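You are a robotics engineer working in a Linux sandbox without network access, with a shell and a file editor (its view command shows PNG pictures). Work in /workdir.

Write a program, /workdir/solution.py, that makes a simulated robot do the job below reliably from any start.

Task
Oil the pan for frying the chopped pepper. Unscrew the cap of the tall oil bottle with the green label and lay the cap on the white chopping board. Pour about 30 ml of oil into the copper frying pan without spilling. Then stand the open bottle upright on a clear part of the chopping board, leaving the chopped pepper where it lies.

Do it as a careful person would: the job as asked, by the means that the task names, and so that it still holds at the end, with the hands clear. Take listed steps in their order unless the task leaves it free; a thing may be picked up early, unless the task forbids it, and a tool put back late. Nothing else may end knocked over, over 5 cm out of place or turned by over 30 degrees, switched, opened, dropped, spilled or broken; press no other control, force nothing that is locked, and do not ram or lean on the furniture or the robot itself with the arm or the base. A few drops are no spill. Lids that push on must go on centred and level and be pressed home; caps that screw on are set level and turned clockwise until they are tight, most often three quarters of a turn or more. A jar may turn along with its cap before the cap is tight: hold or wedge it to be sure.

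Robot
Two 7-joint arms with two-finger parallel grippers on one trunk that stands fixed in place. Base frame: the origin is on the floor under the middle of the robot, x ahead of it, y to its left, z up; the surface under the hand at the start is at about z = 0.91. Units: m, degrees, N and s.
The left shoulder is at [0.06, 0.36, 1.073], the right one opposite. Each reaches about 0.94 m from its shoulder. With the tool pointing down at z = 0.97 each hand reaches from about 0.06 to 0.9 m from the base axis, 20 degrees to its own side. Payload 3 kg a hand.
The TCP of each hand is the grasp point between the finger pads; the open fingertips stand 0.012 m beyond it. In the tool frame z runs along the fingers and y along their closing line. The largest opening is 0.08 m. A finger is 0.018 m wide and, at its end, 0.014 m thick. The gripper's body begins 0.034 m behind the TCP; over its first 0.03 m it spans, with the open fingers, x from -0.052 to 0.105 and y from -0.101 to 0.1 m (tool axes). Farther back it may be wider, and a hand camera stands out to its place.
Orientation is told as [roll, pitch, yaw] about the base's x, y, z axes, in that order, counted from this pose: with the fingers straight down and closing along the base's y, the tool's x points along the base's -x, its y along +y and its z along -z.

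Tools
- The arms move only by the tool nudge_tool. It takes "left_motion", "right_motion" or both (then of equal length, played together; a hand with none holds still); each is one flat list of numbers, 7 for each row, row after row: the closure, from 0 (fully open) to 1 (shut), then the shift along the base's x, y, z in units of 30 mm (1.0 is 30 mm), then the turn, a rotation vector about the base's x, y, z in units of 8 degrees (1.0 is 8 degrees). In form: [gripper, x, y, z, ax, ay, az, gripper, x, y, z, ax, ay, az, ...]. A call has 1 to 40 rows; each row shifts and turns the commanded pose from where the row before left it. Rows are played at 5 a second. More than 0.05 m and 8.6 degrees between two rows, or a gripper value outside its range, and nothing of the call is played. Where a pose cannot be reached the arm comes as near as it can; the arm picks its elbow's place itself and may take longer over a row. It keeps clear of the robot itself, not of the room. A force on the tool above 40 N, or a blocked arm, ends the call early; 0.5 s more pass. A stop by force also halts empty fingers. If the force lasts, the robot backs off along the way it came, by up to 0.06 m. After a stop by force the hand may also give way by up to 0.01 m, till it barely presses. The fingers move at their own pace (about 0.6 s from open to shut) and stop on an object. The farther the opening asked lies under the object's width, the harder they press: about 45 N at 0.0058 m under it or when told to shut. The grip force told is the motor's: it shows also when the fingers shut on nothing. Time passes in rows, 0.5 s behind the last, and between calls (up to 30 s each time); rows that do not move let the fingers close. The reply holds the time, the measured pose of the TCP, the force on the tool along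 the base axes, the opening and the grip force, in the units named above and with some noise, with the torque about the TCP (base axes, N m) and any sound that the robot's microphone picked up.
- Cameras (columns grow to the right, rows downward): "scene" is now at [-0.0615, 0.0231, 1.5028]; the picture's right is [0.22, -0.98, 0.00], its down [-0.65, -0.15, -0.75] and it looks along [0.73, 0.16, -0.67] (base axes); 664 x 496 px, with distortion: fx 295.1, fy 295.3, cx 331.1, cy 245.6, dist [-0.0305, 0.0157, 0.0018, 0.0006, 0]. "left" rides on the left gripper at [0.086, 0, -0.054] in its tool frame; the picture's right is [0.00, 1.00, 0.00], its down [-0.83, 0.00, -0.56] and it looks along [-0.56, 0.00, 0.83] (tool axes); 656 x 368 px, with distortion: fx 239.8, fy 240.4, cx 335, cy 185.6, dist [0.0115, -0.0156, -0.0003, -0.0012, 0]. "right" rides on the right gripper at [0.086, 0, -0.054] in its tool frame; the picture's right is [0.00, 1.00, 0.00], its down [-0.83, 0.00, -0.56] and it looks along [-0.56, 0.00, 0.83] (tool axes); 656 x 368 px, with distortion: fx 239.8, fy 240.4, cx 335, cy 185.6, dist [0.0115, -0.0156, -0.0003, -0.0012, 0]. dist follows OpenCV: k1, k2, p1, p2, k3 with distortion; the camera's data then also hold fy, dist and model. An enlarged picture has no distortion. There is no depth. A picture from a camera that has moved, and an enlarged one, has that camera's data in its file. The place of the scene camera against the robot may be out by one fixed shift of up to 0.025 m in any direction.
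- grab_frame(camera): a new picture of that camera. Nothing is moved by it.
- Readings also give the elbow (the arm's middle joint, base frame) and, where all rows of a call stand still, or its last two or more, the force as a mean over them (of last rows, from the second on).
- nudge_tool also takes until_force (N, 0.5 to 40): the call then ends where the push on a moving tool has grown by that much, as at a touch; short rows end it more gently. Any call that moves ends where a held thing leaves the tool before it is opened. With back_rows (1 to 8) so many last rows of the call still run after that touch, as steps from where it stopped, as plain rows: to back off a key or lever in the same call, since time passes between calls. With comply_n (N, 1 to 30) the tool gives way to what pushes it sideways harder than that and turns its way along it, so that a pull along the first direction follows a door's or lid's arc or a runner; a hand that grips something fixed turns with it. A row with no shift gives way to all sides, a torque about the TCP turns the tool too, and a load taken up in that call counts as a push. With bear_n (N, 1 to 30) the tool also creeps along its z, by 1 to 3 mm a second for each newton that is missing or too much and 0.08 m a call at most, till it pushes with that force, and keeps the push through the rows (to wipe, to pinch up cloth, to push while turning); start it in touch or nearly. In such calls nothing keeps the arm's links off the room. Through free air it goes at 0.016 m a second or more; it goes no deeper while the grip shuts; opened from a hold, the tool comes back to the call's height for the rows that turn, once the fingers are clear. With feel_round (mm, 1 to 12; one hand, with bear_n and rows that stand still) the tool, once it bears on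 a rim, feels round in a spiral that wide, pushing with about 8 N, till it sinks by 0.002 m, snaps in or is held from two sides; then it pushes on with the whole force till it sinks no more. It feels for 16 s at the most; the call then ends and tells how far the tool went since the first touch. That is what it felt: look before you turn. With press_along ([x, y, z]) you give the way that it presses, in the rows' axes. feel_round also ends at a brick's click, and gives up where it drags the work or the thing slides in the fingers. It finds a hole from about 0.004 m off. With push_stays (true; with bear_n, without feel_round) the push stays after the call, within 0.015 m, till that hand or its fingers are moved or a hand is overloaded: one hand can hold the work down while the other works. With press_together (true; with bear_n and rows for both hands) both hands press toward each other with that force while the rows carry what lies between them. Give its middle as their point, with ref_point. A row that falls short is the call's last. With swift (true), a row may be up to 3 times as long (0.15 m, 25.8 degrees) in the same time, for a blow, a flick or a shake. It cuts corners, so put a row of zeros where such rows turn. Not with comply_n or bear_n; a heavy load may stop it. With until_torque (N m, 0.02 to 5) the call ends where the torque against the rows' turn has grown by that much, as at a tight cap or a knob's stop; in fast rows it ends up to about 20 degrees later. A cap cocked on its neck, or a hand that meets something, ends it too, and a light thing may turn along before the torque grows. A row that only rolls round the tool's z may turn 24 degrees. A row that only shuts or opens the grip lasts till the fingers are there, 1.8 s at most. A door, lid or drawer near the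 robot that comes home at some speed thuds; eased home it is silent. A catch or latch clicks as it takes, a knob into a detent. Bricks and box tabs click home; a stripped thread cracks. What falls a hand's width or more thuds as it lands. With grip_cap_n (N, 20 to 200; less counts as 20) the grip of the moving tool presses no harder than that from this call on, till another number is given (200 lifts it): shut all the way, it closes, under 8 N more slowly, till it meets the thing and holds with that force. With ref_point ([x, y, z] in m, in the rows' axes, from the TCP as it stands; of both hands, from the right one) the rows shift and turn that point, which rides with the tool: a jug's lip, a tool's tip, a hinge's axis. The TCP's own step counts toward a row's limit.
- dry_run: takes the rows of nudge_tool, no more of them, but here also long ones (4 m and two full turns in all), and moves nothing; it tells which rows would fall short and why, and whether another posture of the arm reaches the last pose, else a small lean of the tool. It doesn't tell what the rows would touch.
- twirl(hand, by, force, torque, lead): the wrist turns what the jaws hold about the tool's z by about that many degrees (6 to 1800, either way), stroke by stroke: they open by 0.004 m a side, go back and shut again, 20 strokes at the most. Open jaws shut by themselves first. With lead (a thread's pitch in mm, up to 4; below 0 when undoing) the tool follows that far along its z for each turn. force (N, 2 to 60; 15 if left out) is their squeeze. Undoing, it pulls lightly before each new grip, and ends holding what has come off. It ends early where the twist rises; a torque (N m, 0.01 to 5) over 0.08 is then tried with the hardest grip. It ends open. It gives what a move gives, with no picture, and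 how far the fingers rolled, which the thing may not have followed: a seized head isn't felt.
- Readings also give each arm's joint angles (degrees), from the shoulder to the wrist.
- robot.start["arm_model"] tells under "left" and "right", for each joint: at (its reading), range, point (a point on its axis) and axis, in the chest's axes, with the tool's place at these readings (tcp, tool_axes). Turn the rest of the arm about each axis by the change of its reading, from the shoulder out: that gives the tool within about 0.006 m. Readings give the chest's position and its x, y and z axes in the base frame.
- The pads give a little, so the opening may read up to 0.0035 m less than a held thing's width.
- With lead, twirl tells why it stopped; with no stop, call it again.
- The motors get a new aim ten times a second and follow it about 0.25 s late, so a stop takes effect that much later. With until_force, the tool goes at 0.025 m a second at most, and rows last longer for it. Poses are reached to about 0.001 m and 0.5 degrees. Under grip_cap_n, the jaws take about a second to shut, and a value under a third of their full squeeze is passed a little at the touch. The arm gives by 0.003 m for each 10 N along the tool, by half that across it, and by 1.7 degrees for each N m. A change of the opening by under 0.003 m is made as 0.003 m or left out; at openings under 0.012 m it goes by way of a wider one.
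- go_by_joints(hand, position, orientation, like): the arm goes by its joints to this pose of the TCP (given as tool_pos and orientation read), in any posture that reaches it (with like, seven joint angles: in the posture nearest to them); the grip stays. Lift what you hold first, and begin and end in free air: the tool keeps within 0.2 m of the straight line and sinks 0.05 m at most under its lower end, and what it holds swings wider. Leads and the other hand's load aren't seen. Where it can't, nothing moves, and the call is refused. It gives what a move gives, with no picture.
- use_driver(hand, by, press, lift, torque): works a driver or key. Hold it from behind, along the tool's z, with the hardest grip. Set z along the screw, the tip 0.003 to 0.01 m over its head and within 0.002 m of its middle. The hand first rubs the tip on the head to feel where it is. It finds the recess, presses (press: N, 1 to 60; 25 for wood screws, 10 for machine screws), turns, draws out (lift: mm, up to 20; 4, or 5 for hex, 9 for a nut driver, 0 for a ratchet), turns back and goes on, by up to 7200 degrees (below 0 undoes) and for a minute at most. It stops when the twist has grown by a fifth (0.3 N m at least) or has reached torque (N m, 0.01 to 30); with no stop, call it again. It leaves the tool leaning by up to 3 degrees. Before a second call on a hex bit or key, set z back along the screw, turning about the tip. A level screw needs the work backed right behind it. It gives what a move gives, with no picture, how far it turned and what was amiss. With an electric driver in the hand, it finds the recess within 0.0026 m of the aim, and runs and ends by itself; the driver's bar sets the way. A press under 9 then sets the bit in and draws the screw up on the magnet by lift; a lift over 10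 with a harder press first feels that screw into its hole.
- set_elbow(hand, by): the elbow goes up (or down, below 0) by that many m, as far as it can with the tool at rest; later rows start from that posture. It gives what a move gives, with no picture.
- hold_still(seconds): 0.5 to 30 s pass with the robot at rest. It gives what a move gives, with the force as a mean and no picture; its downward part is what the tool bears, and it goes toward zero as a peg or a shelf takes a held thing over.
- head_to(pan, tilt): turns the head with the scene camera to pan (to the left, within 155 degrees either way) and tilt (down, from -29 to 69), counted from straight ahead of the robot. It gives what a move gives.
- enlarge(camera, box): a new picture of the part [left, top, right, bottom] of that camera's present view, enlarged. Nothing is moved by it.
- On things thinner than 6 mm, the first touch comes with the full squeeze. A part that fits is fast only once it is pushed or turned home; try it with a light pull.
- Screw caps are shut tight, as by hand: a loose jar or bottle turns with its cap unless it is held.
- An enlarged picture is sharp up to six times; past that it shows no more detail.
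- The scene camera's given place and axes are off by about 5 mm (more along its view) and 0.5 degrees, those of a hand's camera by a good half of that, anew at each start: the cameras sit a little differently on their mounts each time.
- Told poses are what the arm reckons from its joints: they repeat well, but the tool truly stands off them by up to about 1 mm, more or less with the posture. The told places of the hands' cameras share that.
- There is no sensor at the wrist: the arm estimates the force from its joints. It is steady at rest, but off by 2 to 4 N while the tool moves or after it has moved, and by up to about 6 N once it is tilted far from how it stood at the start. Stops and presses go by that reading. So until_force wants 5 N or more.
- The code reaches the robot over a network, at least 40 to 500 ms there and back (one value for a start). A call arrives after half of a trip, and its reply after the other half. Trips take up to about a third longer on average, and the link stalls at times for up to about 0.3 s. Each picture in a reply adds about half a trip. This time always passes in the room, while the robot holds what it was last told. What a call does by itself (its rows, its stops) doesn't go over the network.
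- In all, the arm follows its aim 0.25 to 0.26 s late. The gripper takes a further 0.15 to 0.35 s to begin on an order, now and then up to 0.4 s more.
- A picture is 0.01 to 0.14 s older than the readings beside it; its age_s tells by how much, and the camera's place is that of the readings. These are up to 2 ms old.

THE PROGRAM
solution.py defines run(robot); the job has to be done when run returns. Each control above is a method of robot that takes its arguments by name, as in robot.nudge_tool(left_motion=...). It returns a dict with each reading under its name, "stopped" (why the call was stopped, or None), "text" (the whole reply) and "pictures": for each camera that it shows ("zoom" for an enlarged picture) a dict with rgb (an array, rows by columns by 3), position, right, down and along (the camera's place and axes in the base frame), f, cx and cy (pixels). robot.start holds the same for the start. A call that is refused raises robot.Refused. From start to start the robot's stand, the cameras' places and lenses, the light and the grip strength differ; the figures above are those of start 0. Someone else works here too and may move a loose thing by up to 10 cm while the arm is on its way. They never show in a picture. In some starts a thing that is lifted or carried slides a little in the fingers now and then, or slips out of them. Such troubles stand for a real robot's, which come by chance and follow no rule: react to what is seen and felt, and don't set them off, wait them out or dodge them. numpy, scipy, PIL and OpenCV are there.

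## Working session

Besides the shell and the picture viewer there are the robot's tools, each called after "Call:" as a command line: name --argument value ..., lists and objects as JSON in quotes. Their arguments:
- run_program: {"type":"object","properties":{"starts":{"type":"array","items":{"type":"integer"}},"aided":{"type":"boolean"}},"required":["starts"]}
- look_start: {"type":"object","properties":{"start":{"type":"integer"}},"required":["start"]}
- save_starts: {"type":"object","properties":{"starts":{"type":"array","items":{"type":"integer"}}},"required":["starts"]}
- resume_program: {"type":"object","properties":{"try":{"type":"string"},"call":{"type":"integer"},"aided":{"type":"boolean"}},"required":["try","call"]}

Start 0 reads:
time_s: 0.0
left_tool_pos: [0.4555, 0.1673, 1.4053]
left_orientation: [0.0, 0.0, 0.0]
left_contact_force: [0.0, 0.0, 0.0]
left_moment: [0.0, 0.0, 0.0]
left_gripper_width: 0.0799
left_finger_force: 0.0
left_joint angles: [14.8, -10.9, 9.1, 80.0, 1.9, 110.8, 24.3]
left_elbow: [0.0758, 0.342, 1.399]
right_tool_pos: [0.5097, -0.341, 1.3384]
right_orientation: [0.0, 0.0, 0.0]
right_contact_force: [0.0, 0.0, 0.0]
right_moment: [0.0, 0.0, 0.0]
right_gripper_width: 0.0799
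right_finger_force: 0.1
right_joint angles: [3.0, -15.1, -0.4, 95.4, -0.1, 99.7, 2.6]
right_elbow: [0.058, -0.361, 1.4]
chest position: [0.0002, -0.0, 1.0731]
chest axes: [[1.0, -0.0002, 0.0], [0.0002, 1.0, 0.0], [0.0, 0.0, 1.0]]
head pan, tilt: [12.7, 41.7]
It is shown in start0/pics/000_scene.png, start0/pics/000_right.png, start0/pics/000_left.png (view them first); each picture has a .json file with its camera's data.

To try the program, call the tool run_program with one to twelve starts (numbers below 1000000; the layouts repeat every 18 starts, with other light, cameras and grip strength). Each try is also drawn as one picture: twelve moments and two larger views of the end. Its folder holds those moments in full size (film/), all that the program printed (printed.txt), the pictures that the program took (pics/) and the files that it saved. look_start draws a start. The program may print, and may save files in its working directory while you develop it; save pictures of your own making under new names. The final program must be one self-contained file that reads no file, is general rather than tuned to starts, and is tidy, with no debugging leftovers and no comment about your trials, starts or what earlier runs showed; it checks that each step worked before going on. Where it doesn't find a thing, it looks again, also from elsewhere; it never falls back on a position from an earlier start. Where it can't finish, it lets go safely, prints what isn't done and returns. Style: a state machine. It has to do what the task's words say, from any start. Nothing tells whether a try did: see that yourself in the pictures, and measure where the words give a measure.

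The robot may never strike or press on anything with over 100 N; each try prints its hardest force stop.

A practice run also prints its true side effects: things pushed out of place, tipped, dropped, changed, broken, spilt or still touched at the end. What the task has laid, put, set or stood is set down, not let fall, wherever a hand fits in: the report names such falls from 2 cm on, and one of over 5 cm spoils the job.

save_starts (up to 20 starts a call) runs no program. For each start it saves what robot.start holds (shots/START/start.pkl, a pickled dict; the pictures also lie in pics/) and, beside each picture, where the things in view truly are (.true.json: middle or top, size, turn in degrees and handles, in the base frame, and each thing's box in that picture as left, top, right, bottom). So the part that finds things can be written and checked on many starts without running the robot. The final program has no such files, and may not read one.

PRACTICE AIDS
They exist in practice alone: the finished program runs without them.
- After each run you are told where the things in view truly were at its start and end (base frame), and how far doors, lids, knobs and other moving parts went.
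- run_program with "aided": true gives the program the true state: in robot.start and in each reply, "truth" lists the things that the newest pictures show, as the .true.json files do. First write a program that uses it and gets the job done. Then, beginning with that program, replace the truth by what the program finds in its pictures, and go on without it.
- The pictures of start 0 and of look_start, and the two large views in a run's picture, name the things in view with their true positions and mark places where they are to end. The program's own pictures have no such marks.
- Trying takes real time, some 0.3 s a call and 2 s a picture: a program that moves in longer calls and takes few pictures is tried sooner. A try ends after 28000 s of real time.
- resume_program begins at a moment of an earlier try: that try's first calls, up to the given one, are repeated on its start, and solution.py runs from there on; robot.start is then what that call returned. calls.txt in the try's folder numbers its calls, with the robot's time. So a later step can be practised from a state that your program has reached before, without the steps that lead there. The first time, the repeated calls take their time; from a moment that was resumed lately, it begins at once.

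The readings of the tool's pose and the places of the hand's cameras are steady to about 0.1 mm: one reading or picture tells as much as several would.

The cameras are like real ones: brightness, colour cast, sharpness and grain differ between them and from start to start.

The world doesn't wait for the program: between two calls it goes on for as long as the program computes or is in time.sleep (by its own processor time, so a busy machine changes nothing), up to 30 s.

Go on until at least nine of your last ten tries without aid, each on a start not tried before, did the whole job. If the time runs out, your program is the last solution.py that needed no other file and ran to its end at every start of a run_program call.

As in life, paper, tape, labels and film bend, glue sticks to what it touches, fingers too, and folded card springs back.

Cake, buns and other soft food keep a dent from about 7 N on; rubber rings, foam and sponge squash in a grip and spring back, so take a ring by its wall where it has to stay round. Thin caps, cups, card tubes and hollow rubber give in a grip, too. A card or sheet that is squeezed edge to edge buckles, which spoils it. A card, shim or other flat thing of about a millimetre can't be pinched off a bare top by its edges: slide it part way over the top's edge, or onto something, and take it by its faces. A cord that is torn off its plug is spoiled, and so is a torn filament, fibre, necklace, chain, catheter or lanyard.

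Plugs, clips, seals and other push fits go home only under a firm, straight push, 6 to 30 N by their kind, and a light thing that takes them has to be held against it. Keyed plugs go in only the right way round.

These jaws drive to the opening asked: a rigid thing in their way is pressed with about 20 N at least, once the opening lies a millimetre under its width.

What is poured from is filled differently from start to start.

```bash
cd /workdir; ls -laR . | head -50; cat start0/pics/*.json; nproc; free -g; python3 -c "import cv2, scipy, numpy; print(cv2.__version__, scipy.__version__, numpy.__version__)"
```

```text
.:
total 16
drwxr-xr-x  4 agent agent 4096 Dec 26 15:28 .
drwxr-xr-x 22 root  root  4096 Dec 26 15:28 ..
drwxr-xr-x  2 agent agent 4096 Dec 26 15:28 pics
drwxr-xr-x  3 agent agent 4096 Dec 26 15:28 start0

./pics:
total 8
drwxr-xr-x 2 agent agent 4096 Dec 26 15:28 .
drwxr-xr-x 4 agent agent 4096 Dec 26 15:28 ..

./start0:
total 12
drwxr-xr-x 3 agent agent 4096 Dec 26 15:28 .
drwxr-xr-x 4 agent agent 4096 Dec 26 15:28 ..
drwxr-xr-x 2 agent agent 4096 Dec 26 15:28 pics

./start0/pics:
total 1248
drwxr-xr-x 2 agent agent   4096 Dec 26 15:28 .
drwxr-xr-x 3 agent agent   4096 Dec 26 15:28 ..
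-rw-r--r-- 1 agent agent    276 Jan  1  1970 000_left.json
-rw-r--r-- 1 agent agent 395885 Jan  1  1970 000_left.png
-rw-r--r-- 1 agent agent    274 Jan  1  1970 000_right.json
-rw-r--r-- 1 agent agent 377813 Jan  1  1970 000_right.png
-rw-r--r-- 1 agent agent    277 Jan  1  1970 000_scene.json
-rw-r--r-- 1 agent agent 477817 Jan  1  1970 000_scene.png
{"position": [0.3685, 0.1674, 1.459], "right": [-0.0004, 1.0, -0.0005], "down": [0.8269, 0.0006, 0.5622], "along": [0.5622, -0.0001, -0.8269], "f": 239.8, "cx": 335.0, "cy": 185.6, "fy": 240.4, "dist": [0.0115, -0.0156, -0.0003, -0.0012, 0], "model": "radial", "age_s": 0.026}{"position": [0.4239, -0.3411, 1.393], "right": [-0.0009, 1.0, -0.0004], "down": [0.8265, 0.0009, 0.563], "along": [0.563, 0.0001, -0.8265], "f": 239.8, "cx": 335.0, "cy": 185.6, "fy": 240.4, "dist": [0.0115, -0.0156, -0.0003, -0.0012, 0], "model": "radial", "age_s": 0.032}{"position": [-0.0615, 0.0231, 1.5028], "right": [0.2193, -0.9757, 0.0], "down": [-0.6492, -0.1459, -0.7465], "along": [0.7283, 0.1637, -0.6654], "f": 295.1, "cx": 331.1, "cy": 245.6, "fy": 295.3, "dist": [-0.0305, 0.0157, 0.0018, 0.0006, 0], "model": "radial", "age_s": 0.055}2
               total        used        free      shared  buff/cache   available
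Mem:               3           0           3           0           0           3
Swap:              0           0           0
4.12.0 1.16.1 2.3.5
```

View /workdir/start0/pics/000_scene.png

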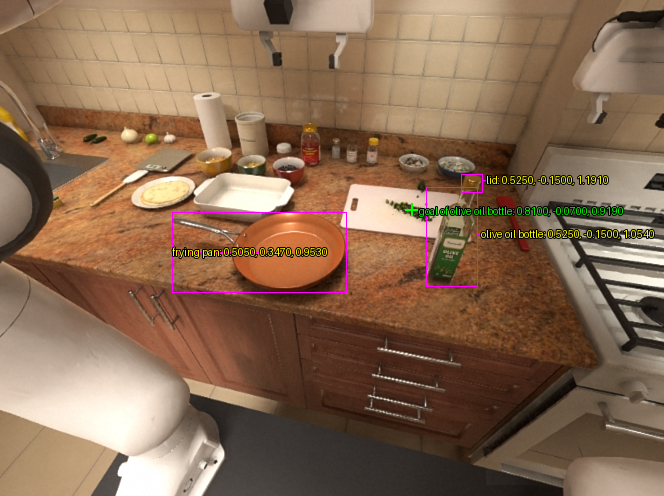

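View /workdir/start0/pics/000_right.png

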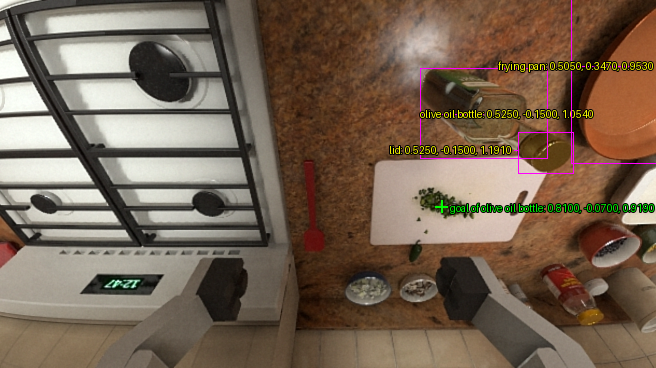

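View /workdir/start0/pics/000_left.png

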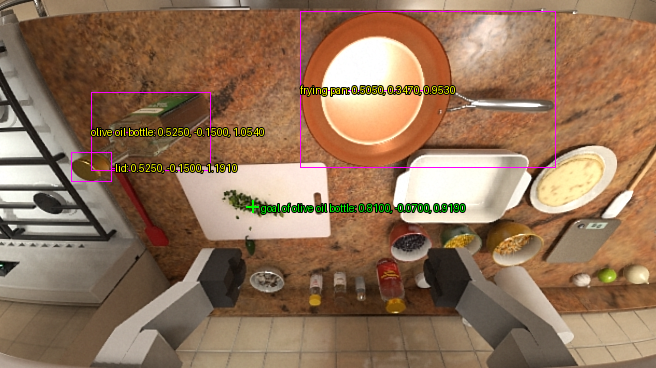

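Call:
save_starts --starts '[0,1,2,3,4,5,6,7,8,9,10,11,12,13,14,15,16,17]'

```text
shots/0: start.pkl, pics/000_scene.true.json, pics/000_right.true.json, pics/000_left.true.json
shots/1: start.pkl, pics/000_scene.true.json, pics/000_right.true.json, pics/000_left.true.json
shots/2: start.pkl, pics/000_scene.true.json, pics/000_right.true.json, pics/000_left.true.json
shots/3: start.pkl, pics/000_scene.true.json, pics/000_right.true.json, pics/000_left.true.json
shots/4: start.pkl, pics/000_scene.true.json, pics/000_right.true.json, pics/000_left.true.json
shots/5: start.pkl, pics/000_scene.true.json, pics/000_right.true.json, pics/000_left.true.json
shots/6: start.pkl, pics/000_scene.true.json, pics/000_right.true.json, pics/000_left.true.json
shots/7: start.pkl, pics/000_scene.true.json, pics/000_right.true.json, pics/000_left.true.json
shots/8: start.pkl, pics/000_scene.true.json, pics/000_right.true.json, pics/000_left.true.json
shots/9: start.pkl, pics/000_scene.true.json, pics/000_right.true.json, pics/000_left.true.json
shots/10: start.pkl, pics/000_scene.true.json, pics/000_right.true.json, pics/000_left.true.json
shots/11: start.pkl, pics/000_scene.true.json, pics/000_right.true.json, pics/000_left.true.json
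shots/12: start.pkl, pics/000_scene.true.json, pics/000_right.true.json, pics/000_left.true.json
shots/13: start.pkl, pics/000_scene.true.json, pics/000_right.true.json, pics/000_left.true.json
shots/14: start.pkl, pics/000_scene.true.json, pics/000_right.true.json, pics/000_left.true.json
shots/15: start.pkl, pics/000_scene.true.json, pics/000_right.true.json, pics/000_left.true.json
shots/16: start.pkl, pics/000_scene.true.json, pics/000_right.true.json, pics/000_left.true.json
shots/17: start.pkl, pics/000_scene.true.json, pics/000_right.true.json, pics/000_left.true.json
```

```bash
cd /workdir; ls -R shots/0; cat shots/0/pics/000_scene.true.json; echo; cat shots/0/pics/000_left.true.json; python3 -c "
import pickle
d=pickle.load(open('shots/0/start.pkl','rb'))
for k,v in d.items():
    if k=='pictures':
        for c,p in v.items(): print(c,{a:(b if a!='rgb' else b.shape) for a,b in p.items()})
    else: print(k,':',v)
"
```

```text
shots/0:
pics
start.pkl

shots/0/pics:
000_left.json
000_left.png
000_left.true.json
000_right.json
000_right.png
000_right.true.json
000_scene.json
000_scene.png
000_scene.true.json
{"time_s": 0.0, "things": [{"name": "olive oil bottle", "centre": [0.525, -0.15, 1.054], "size": [0.062, 0.062, 0.288], "yaw": -90.0, "tilt": 0, "foot_top_z": [0.91, 1.198], "box": [426, 187, 477, 286]}, {"name": "frying pan", "centre": [0.505, 0.347, 0.953], "size": [0.496, 0.302, 0.085], "yaw": -90.0, "tilt": 0, "foot_top_z": [0.91, 0.995], "handles": [[0.505, 0.52, 0.984]], "box": [172, 212, 346, 292]}, {"name": "chopping board", "top": [0.81, -0.07, 0.919], "size": [0.33, 0.25], "yaw": -88.0}, {"name": "lid", "centre": [0.525, -0.15, 1.191], "size": [0.033, 0.033, 0.02], "yaw": -90.0, "tilt": 0, "foot_top_z": [1.181, 1.201], "box": [461, 174, 482, 192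]}]}
{"time_s": 0.0, "things": [{"name": "olive oil bottle", "centre": [0.525, -0.15, 1.054], "size": [0.062, 0.062, 0.288], "yaw": -90.0, "tilt": 0, "foot_top_z": [0.91, 1.198], "box": [91, 92, 210, 170]}, {"name": "frying pan", "centre": [0.505, 0.347, 0.953], "size": [0.496, 0.302, 0.085], "yaw": -90.0, "tilt": 0, "foot_top_z": [0.91, 0.995], "handles": [[0.505, 0.52, 0.984]], "box": [300, 11, 555, 167]}, {"name": "chopping board", "top": [0.81, -0.07, 0.919], "size": [0.33, 0.25], "yaw": -88.0}, {"name": "lid", "centre": [0.525, -0.15, 1.191], "size": [0.033, 0.033, 0.02], "yaw": -90.0, "tilt": 0, "foot_top_z": [1.181, 1.201], "box": [71, 152, 111, 181]}]}stopped : None
text : time_s: 0.0
left_tool_pos: [0.4555, 0.1673, 1.4053]
left_orientation: [0.0, 0.0, 0.0]
left_contact_force: [0.0, 0.0, 0.0]
left_moment: [0.0, 0.0, 0.0]
left_gripper_width: 0.0799
left_finger_force: 0.0
left_joint angles: [14.8, -10.9, 9.1, 80.0, 1.9, 110.8, 24.3]
left_elbow: [0.0758, 0.342, 1.399]
right_tool_pos: [0.5097, -0.341, 1.3384]
right_orientation: [0.0, 0.0, 0.0]
right_contact_force: [0.0, 0.0, 0.0]
right_moment: [0.0, 0.0, 0.0]
right_gripper_width: 0.0799
right_finger_force: 0.1
right_joint angles: [3.0, -15.1, -0.4, 95.4, -0.1, 99.7, 2.6]
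right_elbow: [0.058, -0.361, 1.4]
chest position: [0.0002, -0.0, 1.0731]
chest axes: [[1.0, -0.0002, 0.0], [0.0002, 1.0, 0.0], [0.0, 0.0, 1.0]]
head pan, tilt: [12.7, 41.7]
time_s : 0.0
left_tool_pos : [0.4555, 0.1673, 1.4053]
left_orientation : [0.0, 0.0, 0.0]
left_contact_force : [0.0, 0.0, 0.0]
left_moment : [0.0, 0.0, 0.0]
left_gripper_width : 0.0799
left_finger_force : 0.0
left_joint angles : [14.8, -10.9, 9.1, 80.0, 1.9, 110.8, 24.3]
left_elbow : [0.0758, 0.342, 1.399]
right_tool_pos : [0.5097, -0.341, 1.3384]
right_orientation : [0.0, 0.0, 0.0]
right_contact_force : [0.0, 0.0, 0.0]
right_moment : [0.0, 0.0, 0.0]
right_gripper_width : 0.0799
right_finger_force : 0.1
right_joint angles : [3.0, -15.1, -0.4, 95.4, -0.1, 99.7, 2.6]
right_elbow : [0.058, -0.361, 1.4]
chest position : [0.0002, -0.0, 1.0731]
chest axes : [[1.0, -0.0002, 0.0], [0.0002, 1.0, 0.0], [0.0, 0.0, 1.0]]
head pan, tilt : [12.7, 41.7]
scene {'position': array([-0.0615,  0.0231,  1.5028]), 'right': array([ 0.2193, -0.9757,  0.    ]), 'down': array([-0.6492, -0.1459, -0.7465]), 'along': array([ 0.7283,  0.1637, -0.6654]), 'f': 295.1, 'cx': 331.1, 'cy': 245.6, 'fy': 295.3, 'dist': array([-0.0305,  0.0157,  0.0018,  0.0006,  0.    ]), 'model': 'radial', 'age_s': 0.055, 'rgb': (496, 664, 3)}
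right {'position': array([ 0.4239, -0.3411,  1.393 ]), 'right': array([-9.e-04,  1.e+00, -4.e-04]), 'down': array([0.8265, 0.0009, 0.563 ]), 'along': array([ 5.630e-01,  1.000e-04, -8.265e-01]), 'f': 239.8, 'cx': 335.0, 'cy': 185.6, 'fy': 240.4, 'dist': array([ 0.0115, -0.0156, -0.0003, -0.0012,  0.    ]), 'model': 'radial', 'age_s': 0.032, 'rgb': (368, 656, 3)}
left {'position': array([0.3685, 0.1674, 1.459 ]), 'right': array([-4.e-04,  1.e+00, -5.e-04]), 'down': array([8.269e-01, 6.000e-04, 5.622e-01]), 'along': array([ 5.622e-01, -1.000e-04, -8.269e-01]), 'f': 239.8, 'cx': 335.0, 'cy': 185.6, 'fy': 240.4, 'dist': array([ 0.0115, -0.0156, -0.0003, -0.0012,  0.    ]), 'model': 'radial', 'age_s': 0.026, 'rgb': (368, 656, 3)}
arm_model : {'left': {'at': [14.83, -10.94, 9.05, 80.01, 1.86, 110.8, 24.35], 'range': [[-164.0, 164.0], [-99.0, 99.0], [-164.0, 164.0], [6.0, 174.0], [-164.0, 164.0], [-33.0, 179.0], [-209.0, 119.0]], 'point': [[0.06, 0.36, 0.0], [0.06, 0.36, 0.0], [0.002, 0.3753, 0.3103], [0.076, 0.3423, 0.3257], [0.3753, 0.2039, 0.5391], [0.3753, 0.2039, 0.5391], [0.4554, 0.1675, 0.4321]], 'axis': [[0.0, 0.0, -1.0], [0.2559, 0.9667, 0.0], [0.1835, -0.0486, -0.9818], [0.402, 0.9151, 0.0299], [-0.8516, 0.3857, -0.3549], [0.4127, 0.9109, -0.0004], [0.0004, 0.0003, 1.0]], 'slides': [False, False, False, False, False, False, False], 'tcp': [0.4554, 0.1675, 0.3321], 'tool_axes': [[-1.0, 0.0005, 0.0004], [0.0005, 1.0, -0.0003], [-0.0004, -0.0003, -1.0]]}, 'right': {'at': [2.97, -15.05, -0.42, 95.37, -0.14, 99.67, 2.55], 'range': [[-164.0, 164.0], [-99.0, 99.0], [-164.0, 164.0], [6.0, 174.0], [-164.0, 164.0], [-33.0, 179.0], [-209.0, 119.0]], 'point': [[0.06, -0.36, 0.0], [0.06, -0.36, 0.0], [-0.022, -0.3643, 0.3052], [0.0576, -0.3607, 0.3266], [0.4219, -0.3447, 0.4725],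 [0.4219, -0.3447, 0.4725], [0.5099, -0.3409, 0.3655]], 'axis': [[0.0, 0.0, 1.0], [-0.0518, 0.9987, 0.0], [-0.2594, -0.0134, 0.9657], [-0.0447, 0.999, 0.0019], [0.9848, 0.0437, 0.1683], [-0.0443, 0.999, -0.0004], [0.0003, -0.0004, -1.0]], 'slides': [False, False, False, False, False, False, False], 'tcp': [0.5099, -0.3409, 0.2655], 'tool_axes': [[-1.0, 0.0002, -0.0003], [0.0002, 1.0, -0.0004], [0.0003, -0.0004, -1.0]]}}
```

```bash
cd /workdir; python3 -c "
import pickle, json
for s in range(18):
    d=pickle.load(open(f'shots/{s}/start.pkl','rb'))
    T={}
    for c in ['scene','left','right']:
        for t in json.load(open(f'shots/{s}/pics/000_{c}.true.json'))['things']: T.setdefault(t['name'],t)
    print(s,'L',d['left_tool_pos'],d['left_orientation'],'R',d['right_tool_pos'],d['right_orientation'],'head',d['head pan, tilt'],d['chest position'], d['pictures']['scene']['position'], d['pictures']['scene']['f'],d['pictures']['left']['f'],d['pictures']['scene']['rgb'].shape,d['pictures']['left']['rgb'].shape)
    for n,t in T.items(): print('    ',n,{k:v for k,v in t.items() if k not in('name','box','tilt')})
"
python3 -c "
from PIL import Image
for k in range(3):
    W=Image.new('RGB',(664*3,496*2))
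    for i in range(6):
        W.paste(Image.open(f'/workdir/shots/{k*6+i}/pics/000_scene.png'),(664*(i%3),496*(i//3)))
    W.save(f'/tmp/m{k}.png')
"
```

```text
0 L [0.4555, 0.1673, 1.4053] [0.0, 0.0, 0.0] R [0.5097, -0.341, 1.3384] [0.0, 0.0, 0.0] head [12.7, 41.7] [0.0002, -0.0, 1.0731] [-0.0615  0.0231  1.5028] 295.1 239.8 (496, 664, 3) (368, 656, 3)
     olive oil bottle {'centre': [0.525, -0.15, 1.054], 'size': [0.062, 0.062, 0.288], 'yaw': -90.0, 'foot_top_z': [0.91, 1.198]}
     frying pan {'centre': [0.505, 0.347, 0.953], 'size': [0.496, 0.302, 0.085], 'yaw': -90.0, 'foot_top_z': [0.91, 0.995], 'handles': [[0.505, 0.52, 0.984]]}
     chopping board {'top': [0.81, -0.07, 0.919], 'size': [0.33, 0.25], 'yaw': -88.0}
     lid {'centre': [0.525, -0.15, 1.191], 'size': [0.033, 0.033, 0.02], 'yaw': -90.0, 'foot_top_z': [1.181, 1.201]}
1 L [0.3944, 0.1151, 1.4044] [-0.1, 0.0, 0.0] R [0.4989, -0.2242, 1.3408] [0.0, 0.0, 0.0] head [16.2, 38.2] [0.0001, -0.0, 1.073] [-0.0597  0.0303  1.5094] 323.5 239.8 (496, 664, 3) (368, 656, 3)
     olive oil bottle {'centre': [0.525, -0.1, 1.054], 'size': [0.062, 0.062, 0.288], 'yaw': -90.0, 'foot_top_z': [0.91, 1.198]}
     frying pan {'centre': [0.505, 0.397, 0.953], 'size': [0.496, 0.302, 0.085], 'yaw': -90.0, 'foot_top_z': [0.91, 0.995], 'handles': [[0.505, 0.57, 0.984]]}
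     chopping board {'top': [0.81, -0.02, 0.919], 'size': [0.33, 0.25], 'yaw': -88.0}
     lid {'centre': [0.525, -0.1, 1.191], 'size': [0.033, 0.033, 0.02], 'yaw': -90.0, 'foot_top_z': [1.181, 1.201]}
2 L [0.4715, 0.1134, 1.3703] [0.0, 0.0, 0.0] R [0.4448, -0.1932, 1.3845] [0.0, 0.0, 0.0] head [7.3, 43.8] [0.0002, 0.0002, 1.0731] [-0.0619  0.0131  1.4991] 275.0 239.8 (496, 664, 3) (368, 656, 3)
     olive oil bottle {'centre': [0.575, -0.15, 1.054], 'size': [0.062, 0.062, 0.288], 'yaw': -90.0, 'foot_top_z': [0.91, 1.198]}
     frying pan {'centre': [0.555, 0.347, 0.953], 'size': [0.496, 0.302, 0.085], 'yaw': -90.0, 'foot_top_z': [0.91, 0.995], 'handles': [[0.555, 0.52, 0.984]]}
     chopping board {'top': [0.86, -0.07, 0.919], 'size': [0.33, 0.25], 'yaw': -88.0}
     lid {'centre': [0.575, -0.15, 1.191], 'size': [0.033, 0.033, 0.02], 'yaw': -90.0, 'foot_top_z': [1.181, 1.201]}
3 L [0.4757, 0.0944, 1.361] [0.0, 0.0, 0.0] R [0.461, -0.237, 1.4134] [0.0, 0.0, 0.0] head [17.2, 45.5] [0.0, 0.0, 1.0731] [-0.0675  0.0299  1.4961] 336.4 239.8 (496, 664, 3) (368, 656, 3)
     olive oil bottle {'centre': [0.525, -0.15, 1.054], 'size': [0.062, 0.062, 0.288], 'yaw': -90.0, 'foot_top_z': [0.91, 1.198]}
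     frying pan {'centre': [0.505, 0.347, 0.953], 'size': [0.496, 0.302, 0.085], 'yaw': -90.0, 'foot_top_z': [0.91, 0.995], 'handles': [[0.505, 0.52, 0.984]]}
     chopping board {'top': [0.81, -0.07, 0.919], 'size': [0.33, 0.25], 'yaw': -88.0}
     lid {'centre': [0.525, -0.15, 1.191], 'size': [0.033, 0.033, 0.02], 'yaw': -90.0, 'foot_top_z': [1.181, 1.201]}
4 L [0.3906, 0.1264, 1.4109] [0.0, 0.0, -0.1] R [0.4521, -0.1768, 1.3748] [0.0, 0.0, -0.1] head [21.8, 43.4] [-0.0, 0.0, 1.0731] [-0.0681  0.0384  1.4997] 263.2 239.8 (496, 664, 3) (368, 656, 3)
     olive oil bottle {'centre': [0.525, -0.1, 1.054], 'size': [0.062, 0.062, 0.288], 'yaw': -90.0, 'foot_top_z': [0.91, 1.198]}
     frying pan {'centre': [0.505, 0.397, 0.953], 'size': [0.496, 0.302, 0.085], 'yaw': -90.0, 'foot_top_z': [0.91, 0.995], 'handles': [[0.505, 0.57, 0.984]]}
     chopping board {'top': [0.81, -0.02, 0.919], 'size': [0.33, 0.25], 'yaw': -88.0}
     lid {'centre': [0.525, -0.1, 1.191], 'size': [0.033, 0.033, 0.02], 'yaw': -90.0, 'foot_top_z': [1.181, 1.201]}
5 L [0.4485, 0.1852, 1.3472] [0.0, 0.0, 0.0] R [0.3713, -0.1747, 1.4361] [0.0, 0.0, 0.0] head [10.0, 35.5] [-0.0002, -0.0001, 1.073] [-0.0546  0.0193  1.5145] 298.3 239.8 (496, 664, 3) (368, 656, 3)
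     olive oil bottle {'centre': [0.575, -0.15, 1.054], 'size': [0.062, 0.062, 0.288], 'yaw': -90.0, 'foot_top_z': [0.91, 1.198]}
     frying pan {'centre': [0.555, 0.347, 0.953], 'size': [0.496, 0.302, 0.085], 'yaw': -90.0, 'foot_top_z': [0.91, 0.995], 'handles': [[0.555, 0.52, 0.984]]}
     chopping board {'top': [0.86, -0.07, 0.919], 'size': [0.33, 0.25], 'yaw': -88.0}
     lid {'centre': [0.575, -0.15, 1.191], 'size': [0.033, 0.033, 0.02], 'yaw': -90.0, 'foot_top_z': [1.181, 1.201]}
6 L [0.3983, 0.0991, 1.3954] [-0.1, -0.1, 0.0] R [0.5429, -0.3338, 1.3452] [0.0, 0.0, 0.1] head [20.1, 40.5] [0.0002, 0.0, 1.0728] [-0.0642  0.0366  1.5049] 276.3 239.8 (496, 664, 3) (368, 656, 3)
     olive oil bottle {'centre': [0.525, -0.15, 1.054], 'size': [0.062, 0.062, 0.288], 'yaw': -90.0, 'foot_top_z': [0.91, 1.198]}
     frying pan {'centre': [0.505, 0.347, 0.953], 'size': [0.496, 0.302, 0.085], 'yaw': -90.0, 'foot_top_z': [0.91, 0.995], 'handles': [[0.505, 0.52, 0.984]]}
     chopping board {'top': [0.81, -0.07, 0.919], 'size': [0.33, 0.25], 'yaw': -88.0}
     lid {'centre': [0.525, -0.15, 1.191], 'size': [0.033, 0.033, 0.02], 'yaw': -90.0, 'foot_top_z': [1.181, 1.201]}
7 L [0.5332, 0.1682, 1.3508] [0.0, 0.0, -0.1] R [0.4568, -0.1651, 1.3661] [0.0, 0.0, 0.0] head [16.9, 46.0] [-0.0, 0.0001, 1.0729] [-0.068   0.0292  1.495 ] 290.9 239.8 (496, 664, 3) (368, 656, 3)
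     olive oil bottle {'centre': [0.525, -0.1, 1.054], 'size': [0.062, 0.062, 0.288], 'yaw': -90.0, 'foot_top_z': [0.91, 1.198]}
     frying pan {'centre': [0.505, 0.397, 0.953], 'size': [0.496, 0.302, 0.085], 'yaw': -90.0, 'foot_top_z': [0.91, 0.995], 'handles': [[0.505, 0.57, 0.984]]}
     chopping board {'top': [0.81, -0.02, 0.919], 'size': [0.33, 0.25], 'yaw': -88.0}
     lid {'centre': [0.525, -0.1, 1.191], 'size': [0.033, 0.033, 0.02], 'yaw': -90.0, 'foot_top_z': [1.181, 1.201]}
8 L [0.4846, 0.1708, 1.387] [0.0, 0.0, 0.0] R [0.4537, -0.2736, 1.3563] [0.0, 0.0, 0.0] head [14.6, 47.8] [-0.0, -0.0, 1.073] [-0.0691  0.0247  1.492 ] 297.4 239.8 (496, 664, 3) (368, 656, 3)
     olive oil bottle {'centre': [0.575, -0.15, 1.054], 'size': [0.062, 0.062, 0.288], 'yaw': -90.0, 'foot_top_z': [0.91, 1.198]}
     frying pan {'centre': [0.555, 0.347, 0.953], 'size': [0.496, 0.302, 0.085], 'yaw': -90.0, 'foot_top_z': [0.91, 0.995], 'handles': [[0.555, 0.52, 0.984]]}
     chopping board {'top': [0.86, -0.07, 0.919], 'size': [0.33, 0.25], 'yaw': -88.0}
     lid {'centre': [0.575, -0.15, 1.191], 'size': [0.033, 0.033, 0.02], 'yaw': -90.0, 'foot_top_z': [1.181, 1.201]}
9 L [0.3237, 0.0909, 1.4345] [0.0, 0.0, 0.1] R [0.4254, -0.2323, 1.4273] [0.1, 0.0, 0.1] head [16.4, 43.1] [-0.0, 0.0001, 1.0731] [-0.0645  0.0292  1.5003] 261.1 239.8 (496, 664, 3) (368, 656, 3)
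     olive oil bottle {'centre': [0.525, -0.15, 1.054], 'size': [0.062, 0.062, 0.288], 'yaw': -90.0, 'foot_top_z': [0.91, 1.198]}
     frying pan {'centre': [0.505, 0.347, 0.953], 'size': [0.496, 0.302, 0.085], 'yaw': -90.0, 'foot_top_z': [0.91, 0.995], 'handles': [[0.505, 0.52, 0.984]]}
     chopping board {'top': [0.81, -0.07, 0.919], 'size': [0.33, 0.25], 'yaw': -88.0}
     lid {'centre': [0.525, -0.15, 1.191], 'size': [0.033, 0.033, 0.02], 'yaw': -90.0, 'foot_top_z': [1.181, 1.201]}
10 L [0.3896, 0.1303, 1.4225] [0.0, -0.1, -0.1] R [0.3821, -0.1505, 1.4203] [-0.1, 0.1, 0.0] head [13.7, 31.6] [0.0001, -0.0001, 1.0729] [-0.0532  0.027   1.5221] 273.5 239.8 (496, 664, 3) (368, 656, 3)
     olive oil bottle {'centre': [0.525, -0.1, 1.054], 'size': [0.062, 0.062, 0.288], 'yaw': -90.0, 'foot_top_z': [0.91, 1.198]}
     frying pan {'centre': [0.505, 0.397, 0.953], 'size': [0.496, 0.302, 0.085], 'yaw': -90.0, 'foot_top_z': [0.91, 0.995], 'handles': [[0.505, 0.57, 0.984]]}
     chopping board {'top': [0.81, -0.02, 0.919], 'size': [0.33, 0.25], 'yaw': -88.0}
     lid {'centre': [0.525, -0.1, 1.191], 'size': [0.033, 0.033, 0.02], 'yaw': -90.0, 'foot_top_z': [1.181, 1.201]}
11 L [0.4522, 0.1772, 1.3493] [0.0, 0.0, 0.0] R [0.4368, -0.2929, 1.3758] [0.2, 0.0, 0.0] head [18.3, 39.7] [0.0, 0.0, 1.0729] [-0.0622  0.0335  1.5065] 294.7 239.8 (496, 664, 3) (368, 656, 3)
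     olive oil bottle {'centre': [0.575, -0.15, 1.054], 'size': [0.062, 0.062, 0.288], 'yaw': -90.0, 'foot_top_z': [0.91, 1.198]}
     frying pan {'centre': [0.555, 0.347, 0.953], 'size': [0.496, 0.302, 0.085], 'yaw': -90.0, 'foot_top_z': [0.91, 0.995], 'handles': [[0.555, 0.52, 0.984]]}
     chopping board {'top': [0.86, -0.07, 0.919], 'size': [0.33, 0.25], 'yaw': -88.0}
     lid {'centre': [0.575, -0.15, 1.191], 'size': [0.033, 0.033, 0.02], 'yaw': -90.0, 'foot_top_z': [1.181, 1.201]}
12 L [0.4712, 0.1168, 1.3414] [0.0, 0.0, 0.0] R [0.4769, -0.3096, 1.3622] [0.0, 0.1, 0.0] head [15.6, 46.0] [-0.0, 0.0001, 1.073] [-0.0674  0.0269  1.4951] 306.7 239.8 (496, 664, 3) (368, 656, 3)
     olive oil bottle {'centre': [0.525, -0.15, 1.054], 'size': [0.062, 0.062, 0.288], 'yaw': -90.0, 'foot_top_z': [0.91, 1.198]}
     frying pan {'centre': [0.505, 0.347, 0.953], 'size': [0.496, 0.302, 0.085], 'yaw': -90.0, 'foot_top_z': [0.91, 0.995], 'handles': [[0.505, 0.52, 0.984]]}
     chopping board {'top': [0.81, -0.07, 0.919], 'size': [0.33, 0.25], 'yaw': -88.0}
     lid {'centre': [0.525, -0.15, 1.191], 'size': [0.033, 0.033, 0.02], 'yaw': -90.0, 'foot_top_z': [1.181, 1.201]}
13 L [0.4402, 0.2048, 1.4074] [0.0, 0.0, 0.1] R [0.4415, -0.2016, 1.4097] [0.0, 0.0, 0.0] head [16.7, 48.2] [0.0002, -0.0002, 1.0731] [-0.0704  0.028   1.4913] 325.7 239.8 (496, 664, 3) (368, 656, 3)
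     olive oil bottle {'centre': [0.525, -0.1, 1.054], 'size': [0.062, 0.062, 0.288], 'yaw': -90.0, 'foot_top_z': [0.91, 1.198]}
     frying pan {'centre': [0.505, 0.397, 0.953], 'size': [0.496, 0.302, 0.085], 'yaw': -90.0, 'foot_top_z': [0.91, 0.995], 'handles': [[0.505, 0.57, 0.984]]}
     chopping board {'top': [0.81, -0.02, 0.919], 'size': [0.33, 0.25], 'yaw': -88.0}
     lid {'centre': [0.525, -0.1, 1.191], 'size': [0.033, 0.033, 0.02], 'yaw': -90.0, 'foot_top_z': [1.181, 1.201]}
14 L [0.4552, 0.1669, 1.3432] [0.0, 0.0, 0.0] R [0.4853, -0.2142, 1.3513] [0.0, 0.0, 0.0] head [16.6, 36.5] [-0.0001, -0.0001, 1.0729] [-0.0585  0.0316  1.5125] 299.3 239.8 (496, 664, 3) (368, 656, 3)
     olive oil bottle {'centre': [0.575, -0.15, 1.054], 'size': [0.062, 0.062, 0.288], 'yaw': -90.0, 'foot_top_z': [0.91, 1.198]}
     frying pan {'centre': [0.555, 0.347, 0.953], 'size': [0.496, 0.302, 0.085], 'yaw': -90.0, 'foot_top_z': [0.91, 0.995], 'handles': [[0.555, 0.52, 0.984]]}
     chopping board {'top': [0.86, -0.07, 0.919], 'size': [0.33, 0.25], 'yaw': -88.0}
     lid {'centre': [0.575, -0.15, 1.191], 'size': [0.033, 0.033, 0.02], 'yaw': -90.0, 'foot_top_z': [1.181, 1.201]}
15 L [0.4666, 0.1331, 1.3741] [0.0, 0.0, 0.0] R [0.499, -0.2802, 1.3287] [0.0, 0.0, 0.0] head [10.5, 42.9] [-0.0, -0.0, 1.073] [-0.0619  0.0189  1.5007] 324.8 239.8 (496, 664, 3) (368, 656, 3)
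     olive oil bottle {'centre': [0.575, -0.15, 1.054], 'size': [0.062, 0.062, 0.288], 'yaw': -90.0, 'foot_top_z': [0.91, 1.198]}
     frying pan {'centre': [0.555, 0.347, 0.953], 'size': [0.496, 0.302, 0.085], 'yaw': -90.0, 'foot_top_z': [0.91, 0.995], 'handles': [[0.555, 0.52, 0.984]]}
     chopping board {'top': [0.86, -0.07, 0.919], 'size': [0.33, 0.25], 'yaw': -88.0}
     lid {'centre': [0.575, -0.15, 1.191], 'size': [0.033, 0.033, 0.02], 'yaw': -90.0, 'foot_top_z': [1.181, 1.201]}
16 L [0.3851, 0.1422, 1.4118] [0.0, 0.0, 0.0] R [0.4209, -0.2409, 1.4129] [0.0, 0.0, 0.0] head [9.3, 32.5] [0.0001, -0.0, 1.0728] [-0.052   0.0183  1.5205] 262.1 239.8 (496, 664, 3) (368, 656, 3)
     olive oil bottle {'centre': [0.575, -0.15, 1.054], 'size': [0.062, 0.062, 0.288], 'yaw': -90.0, 'foot_top_z': [0.91, 1.198]}
     frying pan {'centre': [0.555, 0.347, 0.953], 'size': [0.496, 0.302, 0.085], 'yaw': -90.0, 'foot_top_z': [0.91, 0.995], 'handles': [[0.555, 0.52, 0.984]]}
     chopping board {'top': [0.86, -0.07, 0.919], 'size': [0.33, 0.25], 'yaw': -88.0}
     lid {'centre': [0.575, -0.15, 1.191], 'size': [0.033, 0.033, 0.02], 'yaw': -90.0, 'foot_top_z': [1.181, 1.201]}
17 L [0.3975, 0.1023, 1.3911] [0.0, 0.0, 0.0] R [0.4837, -0.2421, 1.365] [0.0, 0.0, 0.1] head [12.4, 47.1] [0.0, 0.0001, 1.0729] [-0.0674  0.0212  1.4931] 310.0 239.8 (496, 664, 3) (368, 656, 3)
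     olive oil bottle {'centre': [0.575, -0.15, 1.054], 'size': [0.062, 0.062, 0.288], 'yaw': -90.0, 'foot_top_z': [0.91, 1.198]}
     frying pan {'centre': [0.555, 0.347, 0.953], 'size': [0.496, 0.302, 0.085], 'yaw': -90.0, 'foot_top_z': [0.91, 0.995], 'handles': [[0.555, 0.52, 0.984]]}
     chopping board {'top': [0.86, -0.07, 0.919], 'size': [0.33, 0.25], 'yaw': -88.0}
     lid {'centre': [0.575, -0.15, 1.191], 'size': [0.033, 0.033, 0.02], 'yaw': -90.0, 'foot_top_z': [1.181, 1.201]}
```

View /tmp/m0.png

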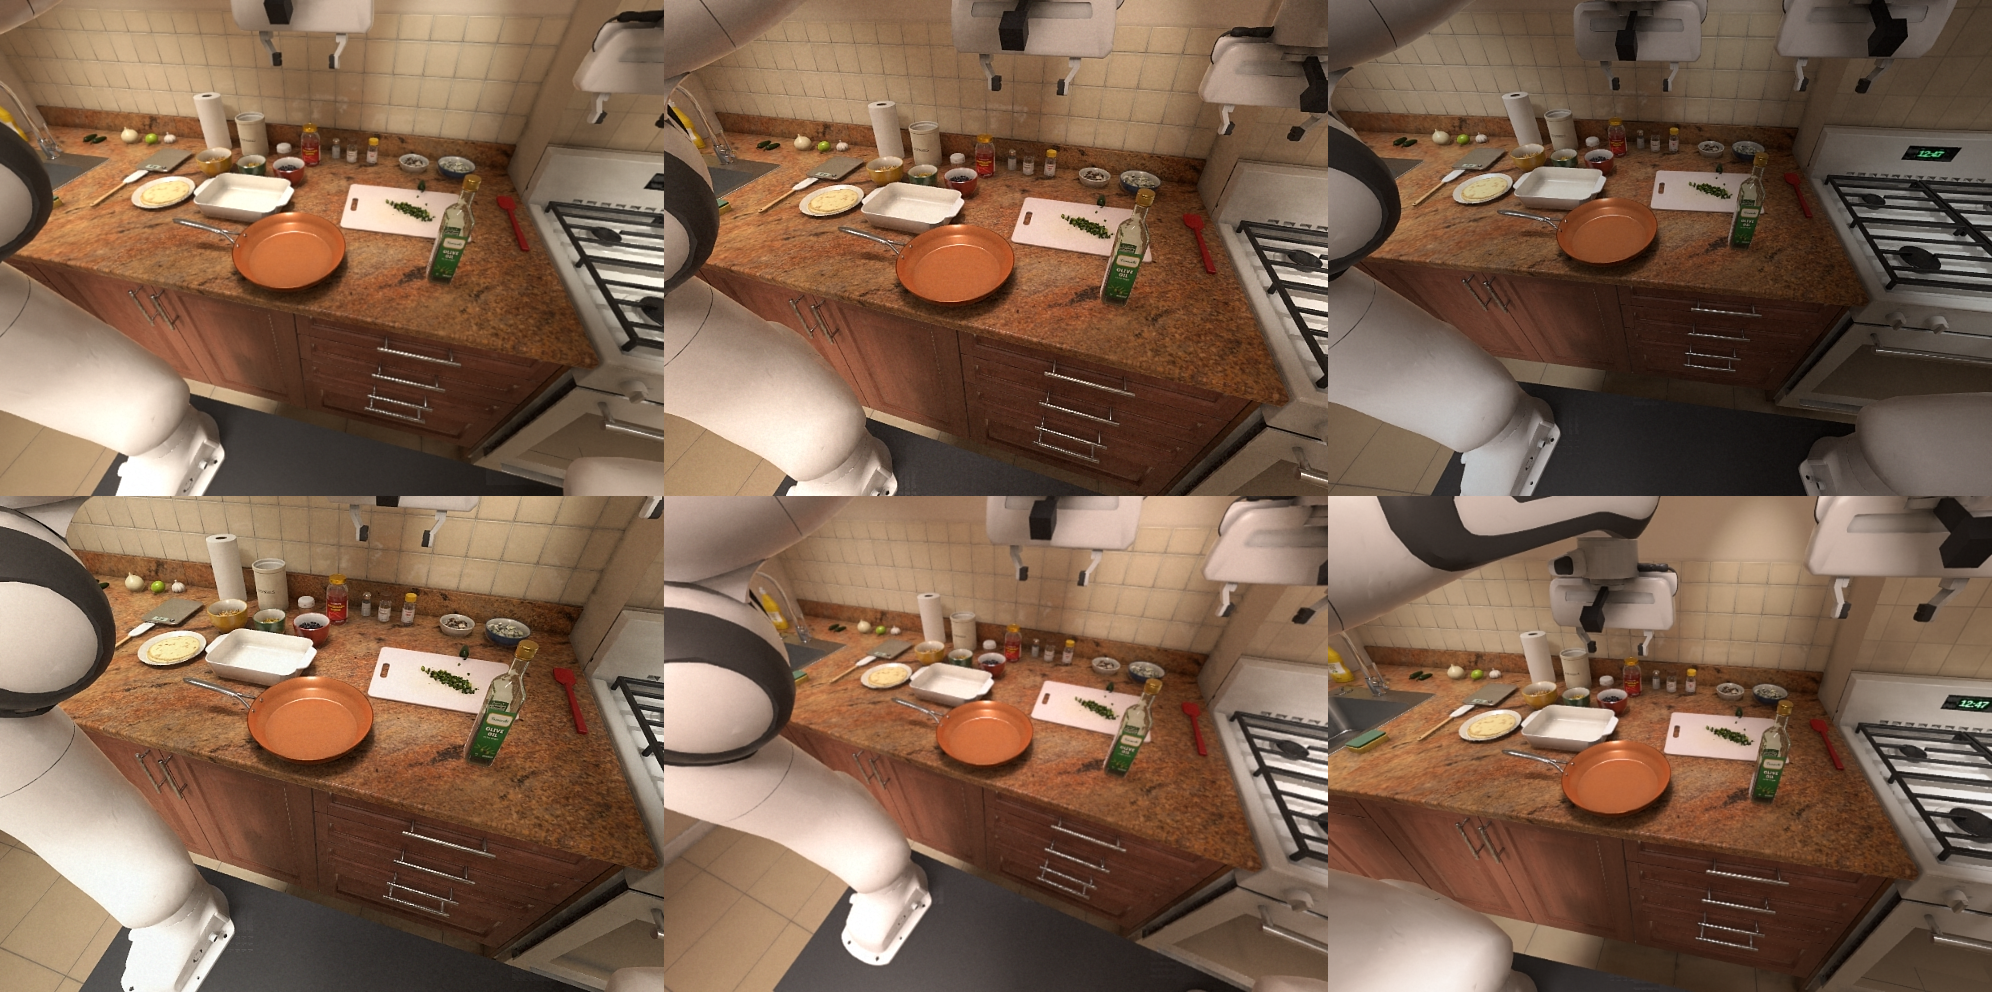

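```bash
mkdir -p /workdir/dev; cd /workdir; cat > dev/kin.py <<'E'
import pickle, numpy as np
from scipy.spatial.transform import Rotation as Ro
from scipy.optimize import least_squares
AM=pickle.load(open('/workdir/shots/0/start.pkl','rb'))['arm_model']
CH=np.array([0,0,1.073])
R0=np.diag([-1.,1,-1])
def fk(h,q,pts=False):
    m=AM[h]; R=np.eye(3); t=np.zeros(3); P=[]
    for i in range(7):
        a=np.array(m['axis'][i]); a=a/np.linalg.norm(a); p=np.array(m['point'][i])
        P.append(R@p+t+CH)
        Ri=Ro.from_rotvec(a*np.radians(q[i]-m['at'][i])).as_matrix()
        t=t+R@(p-Ri@p); R=R@Ri
    pos=R@np.array(m['tcp'])+t+CH; Rt=R@np.array(m['tool_axes']).T
    return (pos,Rt,np.array(P)) if pts else (pos,Rt)
def ik(h,pos,R,q0,w=2e-5):
    rg=np.array(AM[h]['range']); q0=np.clip(q0,rg[:,0]+1,rg[:,1]-1)
    def f(q):
        p,Rt=fk(h,q)
        return np.r_[(p-pos),0.3*Ro.from_matrix(Rt@R.T).as_rotvec(),w*(q-q0)]
    r=least_squares(f,q0,bounds=(rg[:,0],rg[:,1]),x_scale=50,max_nfev=100)
    e=f(r.x); return r.x,np.linalg.norm(e[:3]),np.degrees(np.linalg.norm(e[3:6])/.3)
def frame(z,x):
    z=np.array(z,float); z/=np.linalg.norm(z); x=np.array(x,float); x-=z*(x@z); x/=np.linalg.norm(x)
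    return np.c_[x,np.cross(z,x),z]
def rz(a): return Ro.from_euler('z',a,degrees=True).as_matrix()
def rx(a): return Ro.from_euler('x',a,degrees=True).as_matrix()
def ry(a): return Ro.from_euler('y',a,degrees=True).as_matrix()
def allik(h,pos,R,n=12,seed=0):
    rg=np.array(AM[h]['range']); rs=np.random.RandomState(seed); out=[]
    for i in range(n):
        q,e,a=ik(h,pos,R,rs.uniform(rg[:,0],rg[:,1])*0.6+0.4*np.array(AM[h]['at']))
        if e<.002 and a<1: out.append(q)
    return out
E
cat > /tmp/t.py <<'E'
import sys; sys.path.insert(0,'/workdir/dev')
from kin import *
np.set_printoptions(precision=2,suppress=True,linewidth=200)
for name,pos,R in [('+x cam up',[.52,-.15,1.03],frame([1,0,0],[0,0,1])),('+x cam down',[.52,-.15,1.03],frame([1,0,0],[0,0,-1])),('+y cam up',[.525,-.155,1.03],frame([0,1,0],[0,0,1])),('+y cam dn',[.525,-.155,1.03],frame([0,1,0],[0,0,-1]))]:
    print(name)
    for q in allik('right',np.array(pos),R,10):
        p,Rt,P=fk('right',q,True); print('  ',q.round(0),'elbow',P[3],'wrist',P[5])
E
python3 /tmp/t.py
cat > solution.py <<'E'
import numpy as np, cv2
def run(robot):
    print([m for m in dir(robot) if not m.startswith('_')])
    print(robot.start.get('truth'))
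    r=robot.enlarge(camera='scene',box=[390,170,550,290])
    print(r['text']); print({k:v for k,v in r['pictures']['zoom'].items() if k!='rgb'}, r['pictures']['zoom']['rgb'].shape)
    r=robot.enlarge(camera='right',box=[410,60,590,180])
    print({k:v for k,v in r['pictures']['zoom'].items() if k!='rgb'}, r['pictures']['zoom']['rgb'].shape)
    r=robot.enlarge(camera='left',box=[60,80,230,190])
    r=robot.hold_still(seconds=2); print(r['text'])
    r=robot.nudge_tool(right_motion=[0,0,0,1,0,0,0]); print(r['text'], r.keys(), r['pictures'].keys())
    r=robot.grab_frame(camera='scene'); print(r['text'])
E
```

```text
+x cam up
   [  14.   -8.   22.  156. -139.   63.  -18.] elbow [ 0.08 -0.32  1.4 ] wrist [ 0.31 -0.18  1.11]
   [  59.   -8.  -24.  157. -141.   67.  -22.] elbow [ 0.1  -0.35  1.4 ] wrist [ 0.31 -0.18  1.11]
   [-161.    8. -164.  156. -140.   63.  -18.] elbow [ 0.09 -0.33  1.4 ] wrist [ 0.31 -0.18  1.11]
   [  47.   -8.  -12.  156. -140.   66.  -21.] elbow [ 0.1  -0.34  1.4 ] wrist [ 0.31 -0.18  1.11]
   [  17.   -8.   19.  156. -139.   63.  -18.] elbow [ 0.08 -0.32  1.4 ] wrist [ 0.31 -0.18  1.11]
   [  20.   -8.   16.  156. -140.   64.  -18.] elbow [ 0.09 -0.33  1.4 ] wrist [ 0.31 -0.18  1.11]
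   [  13.   -8.   22.  156. -139.   63.  -18.] elbow [ 0.08 -0.32  1.4 ] wrist [ 0.31 -0.18  1.11]
   [  33.   -8.    3.  156. -140.   65.  -19.] elbow [ 0.09 -0.34  1.4 ] wrist [ 0.31 -0.18  1.11]
+x cam down
   [-164.    8. -160.  156. -139.   63. -198.] elbow [ 0.08 -0.32  1.4 ] wrist [ 0.31 -0.18  1.11]
+y cam up
   [ -8.   9.   8. 137.  89.  89.  34.] elbow [ 0.19 -0.37  1.37] wrist [ 0.48 -0.36  1.1 ]
   [ 45.  13. -47. 137.  94.  98.  35.] elbow [ 0.19 -0.31  1.37] wrist [ 0.47 -0.36  1.1 ]
   [-102.  -52.   95.  139.  121.  133.   45.] elbow [ 0.19 -0.13  1.26] wrist [ 0.46 -0.36  1.09]
   [ -4.   9.   4. 137.  89.  90.  34.] elbow [ 0.19 -0.36  1.37] wrist [ 0.48 -0.36  1.1 ]
   [ 20.   9. -21. 137.  91.  93.  34.] elbow [ 0.19 -0.34  1.37] wrist [ 0.48 -0.36  1.1 ]
   [ -3.   9.   3. 137.  90.  90.  34.] elbow [ 0.19 -0.36  1.37] wrist [ 0.48 -0.36  1.1 ]
   [-110.  -29.  105.  137.  104.  114.   37.] elbow [ 0.19 -0.23  1.34] wrist [ 0.47 -0.36  1.1 ]
+y cam dn
   [  -8.    9.    8.  137.   89.   89. -146.] elbow [ 0.19 -0.37  1.37] wrist [ 0.48 -0.36  1.1 ]
   [  -4.    9.    4.  137.   89.   90. -146.] elbow [ 0.19 -0.36  1.37] wrist [ 0.48 -0.36  1.1 ]
   [  21.    9.  -21.  137.   91.   93. -146.] elbow [ 0.19 -0.34  1.37] wrist [ 0.48 -0.36  1.1 ]
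   [  -3.    9.    3.  137.   90.   90. -146.] elbow [ 0.19 -0.36  1.37] wrist [ 0.48 -0.36  1.1 ]
   [ 97. -99. -97. 144. -17.  29. -83.] elbow [ 0.18 -0.66  1.01] wrist [ 0.44 -0.36  1.02]
   [ -16.    9.   17.  137.   88.   88. -146.] elbow [ 0.19 -0.37  1.37] wrist [ 0.48 -0.36  1.1 ]
   [   8.    9.   -8.  137.   90.   91. -146.] elbow [ 0.19 -0.35  1.37] wrist [ 0.48 -0.36  1.1 ]
   [-108.  -32.  103.  138.  107.  117. -142.] elbow [ 0.19 -0.21  1.33] wrist [ 0.47 -0.36  1.1 ]
```

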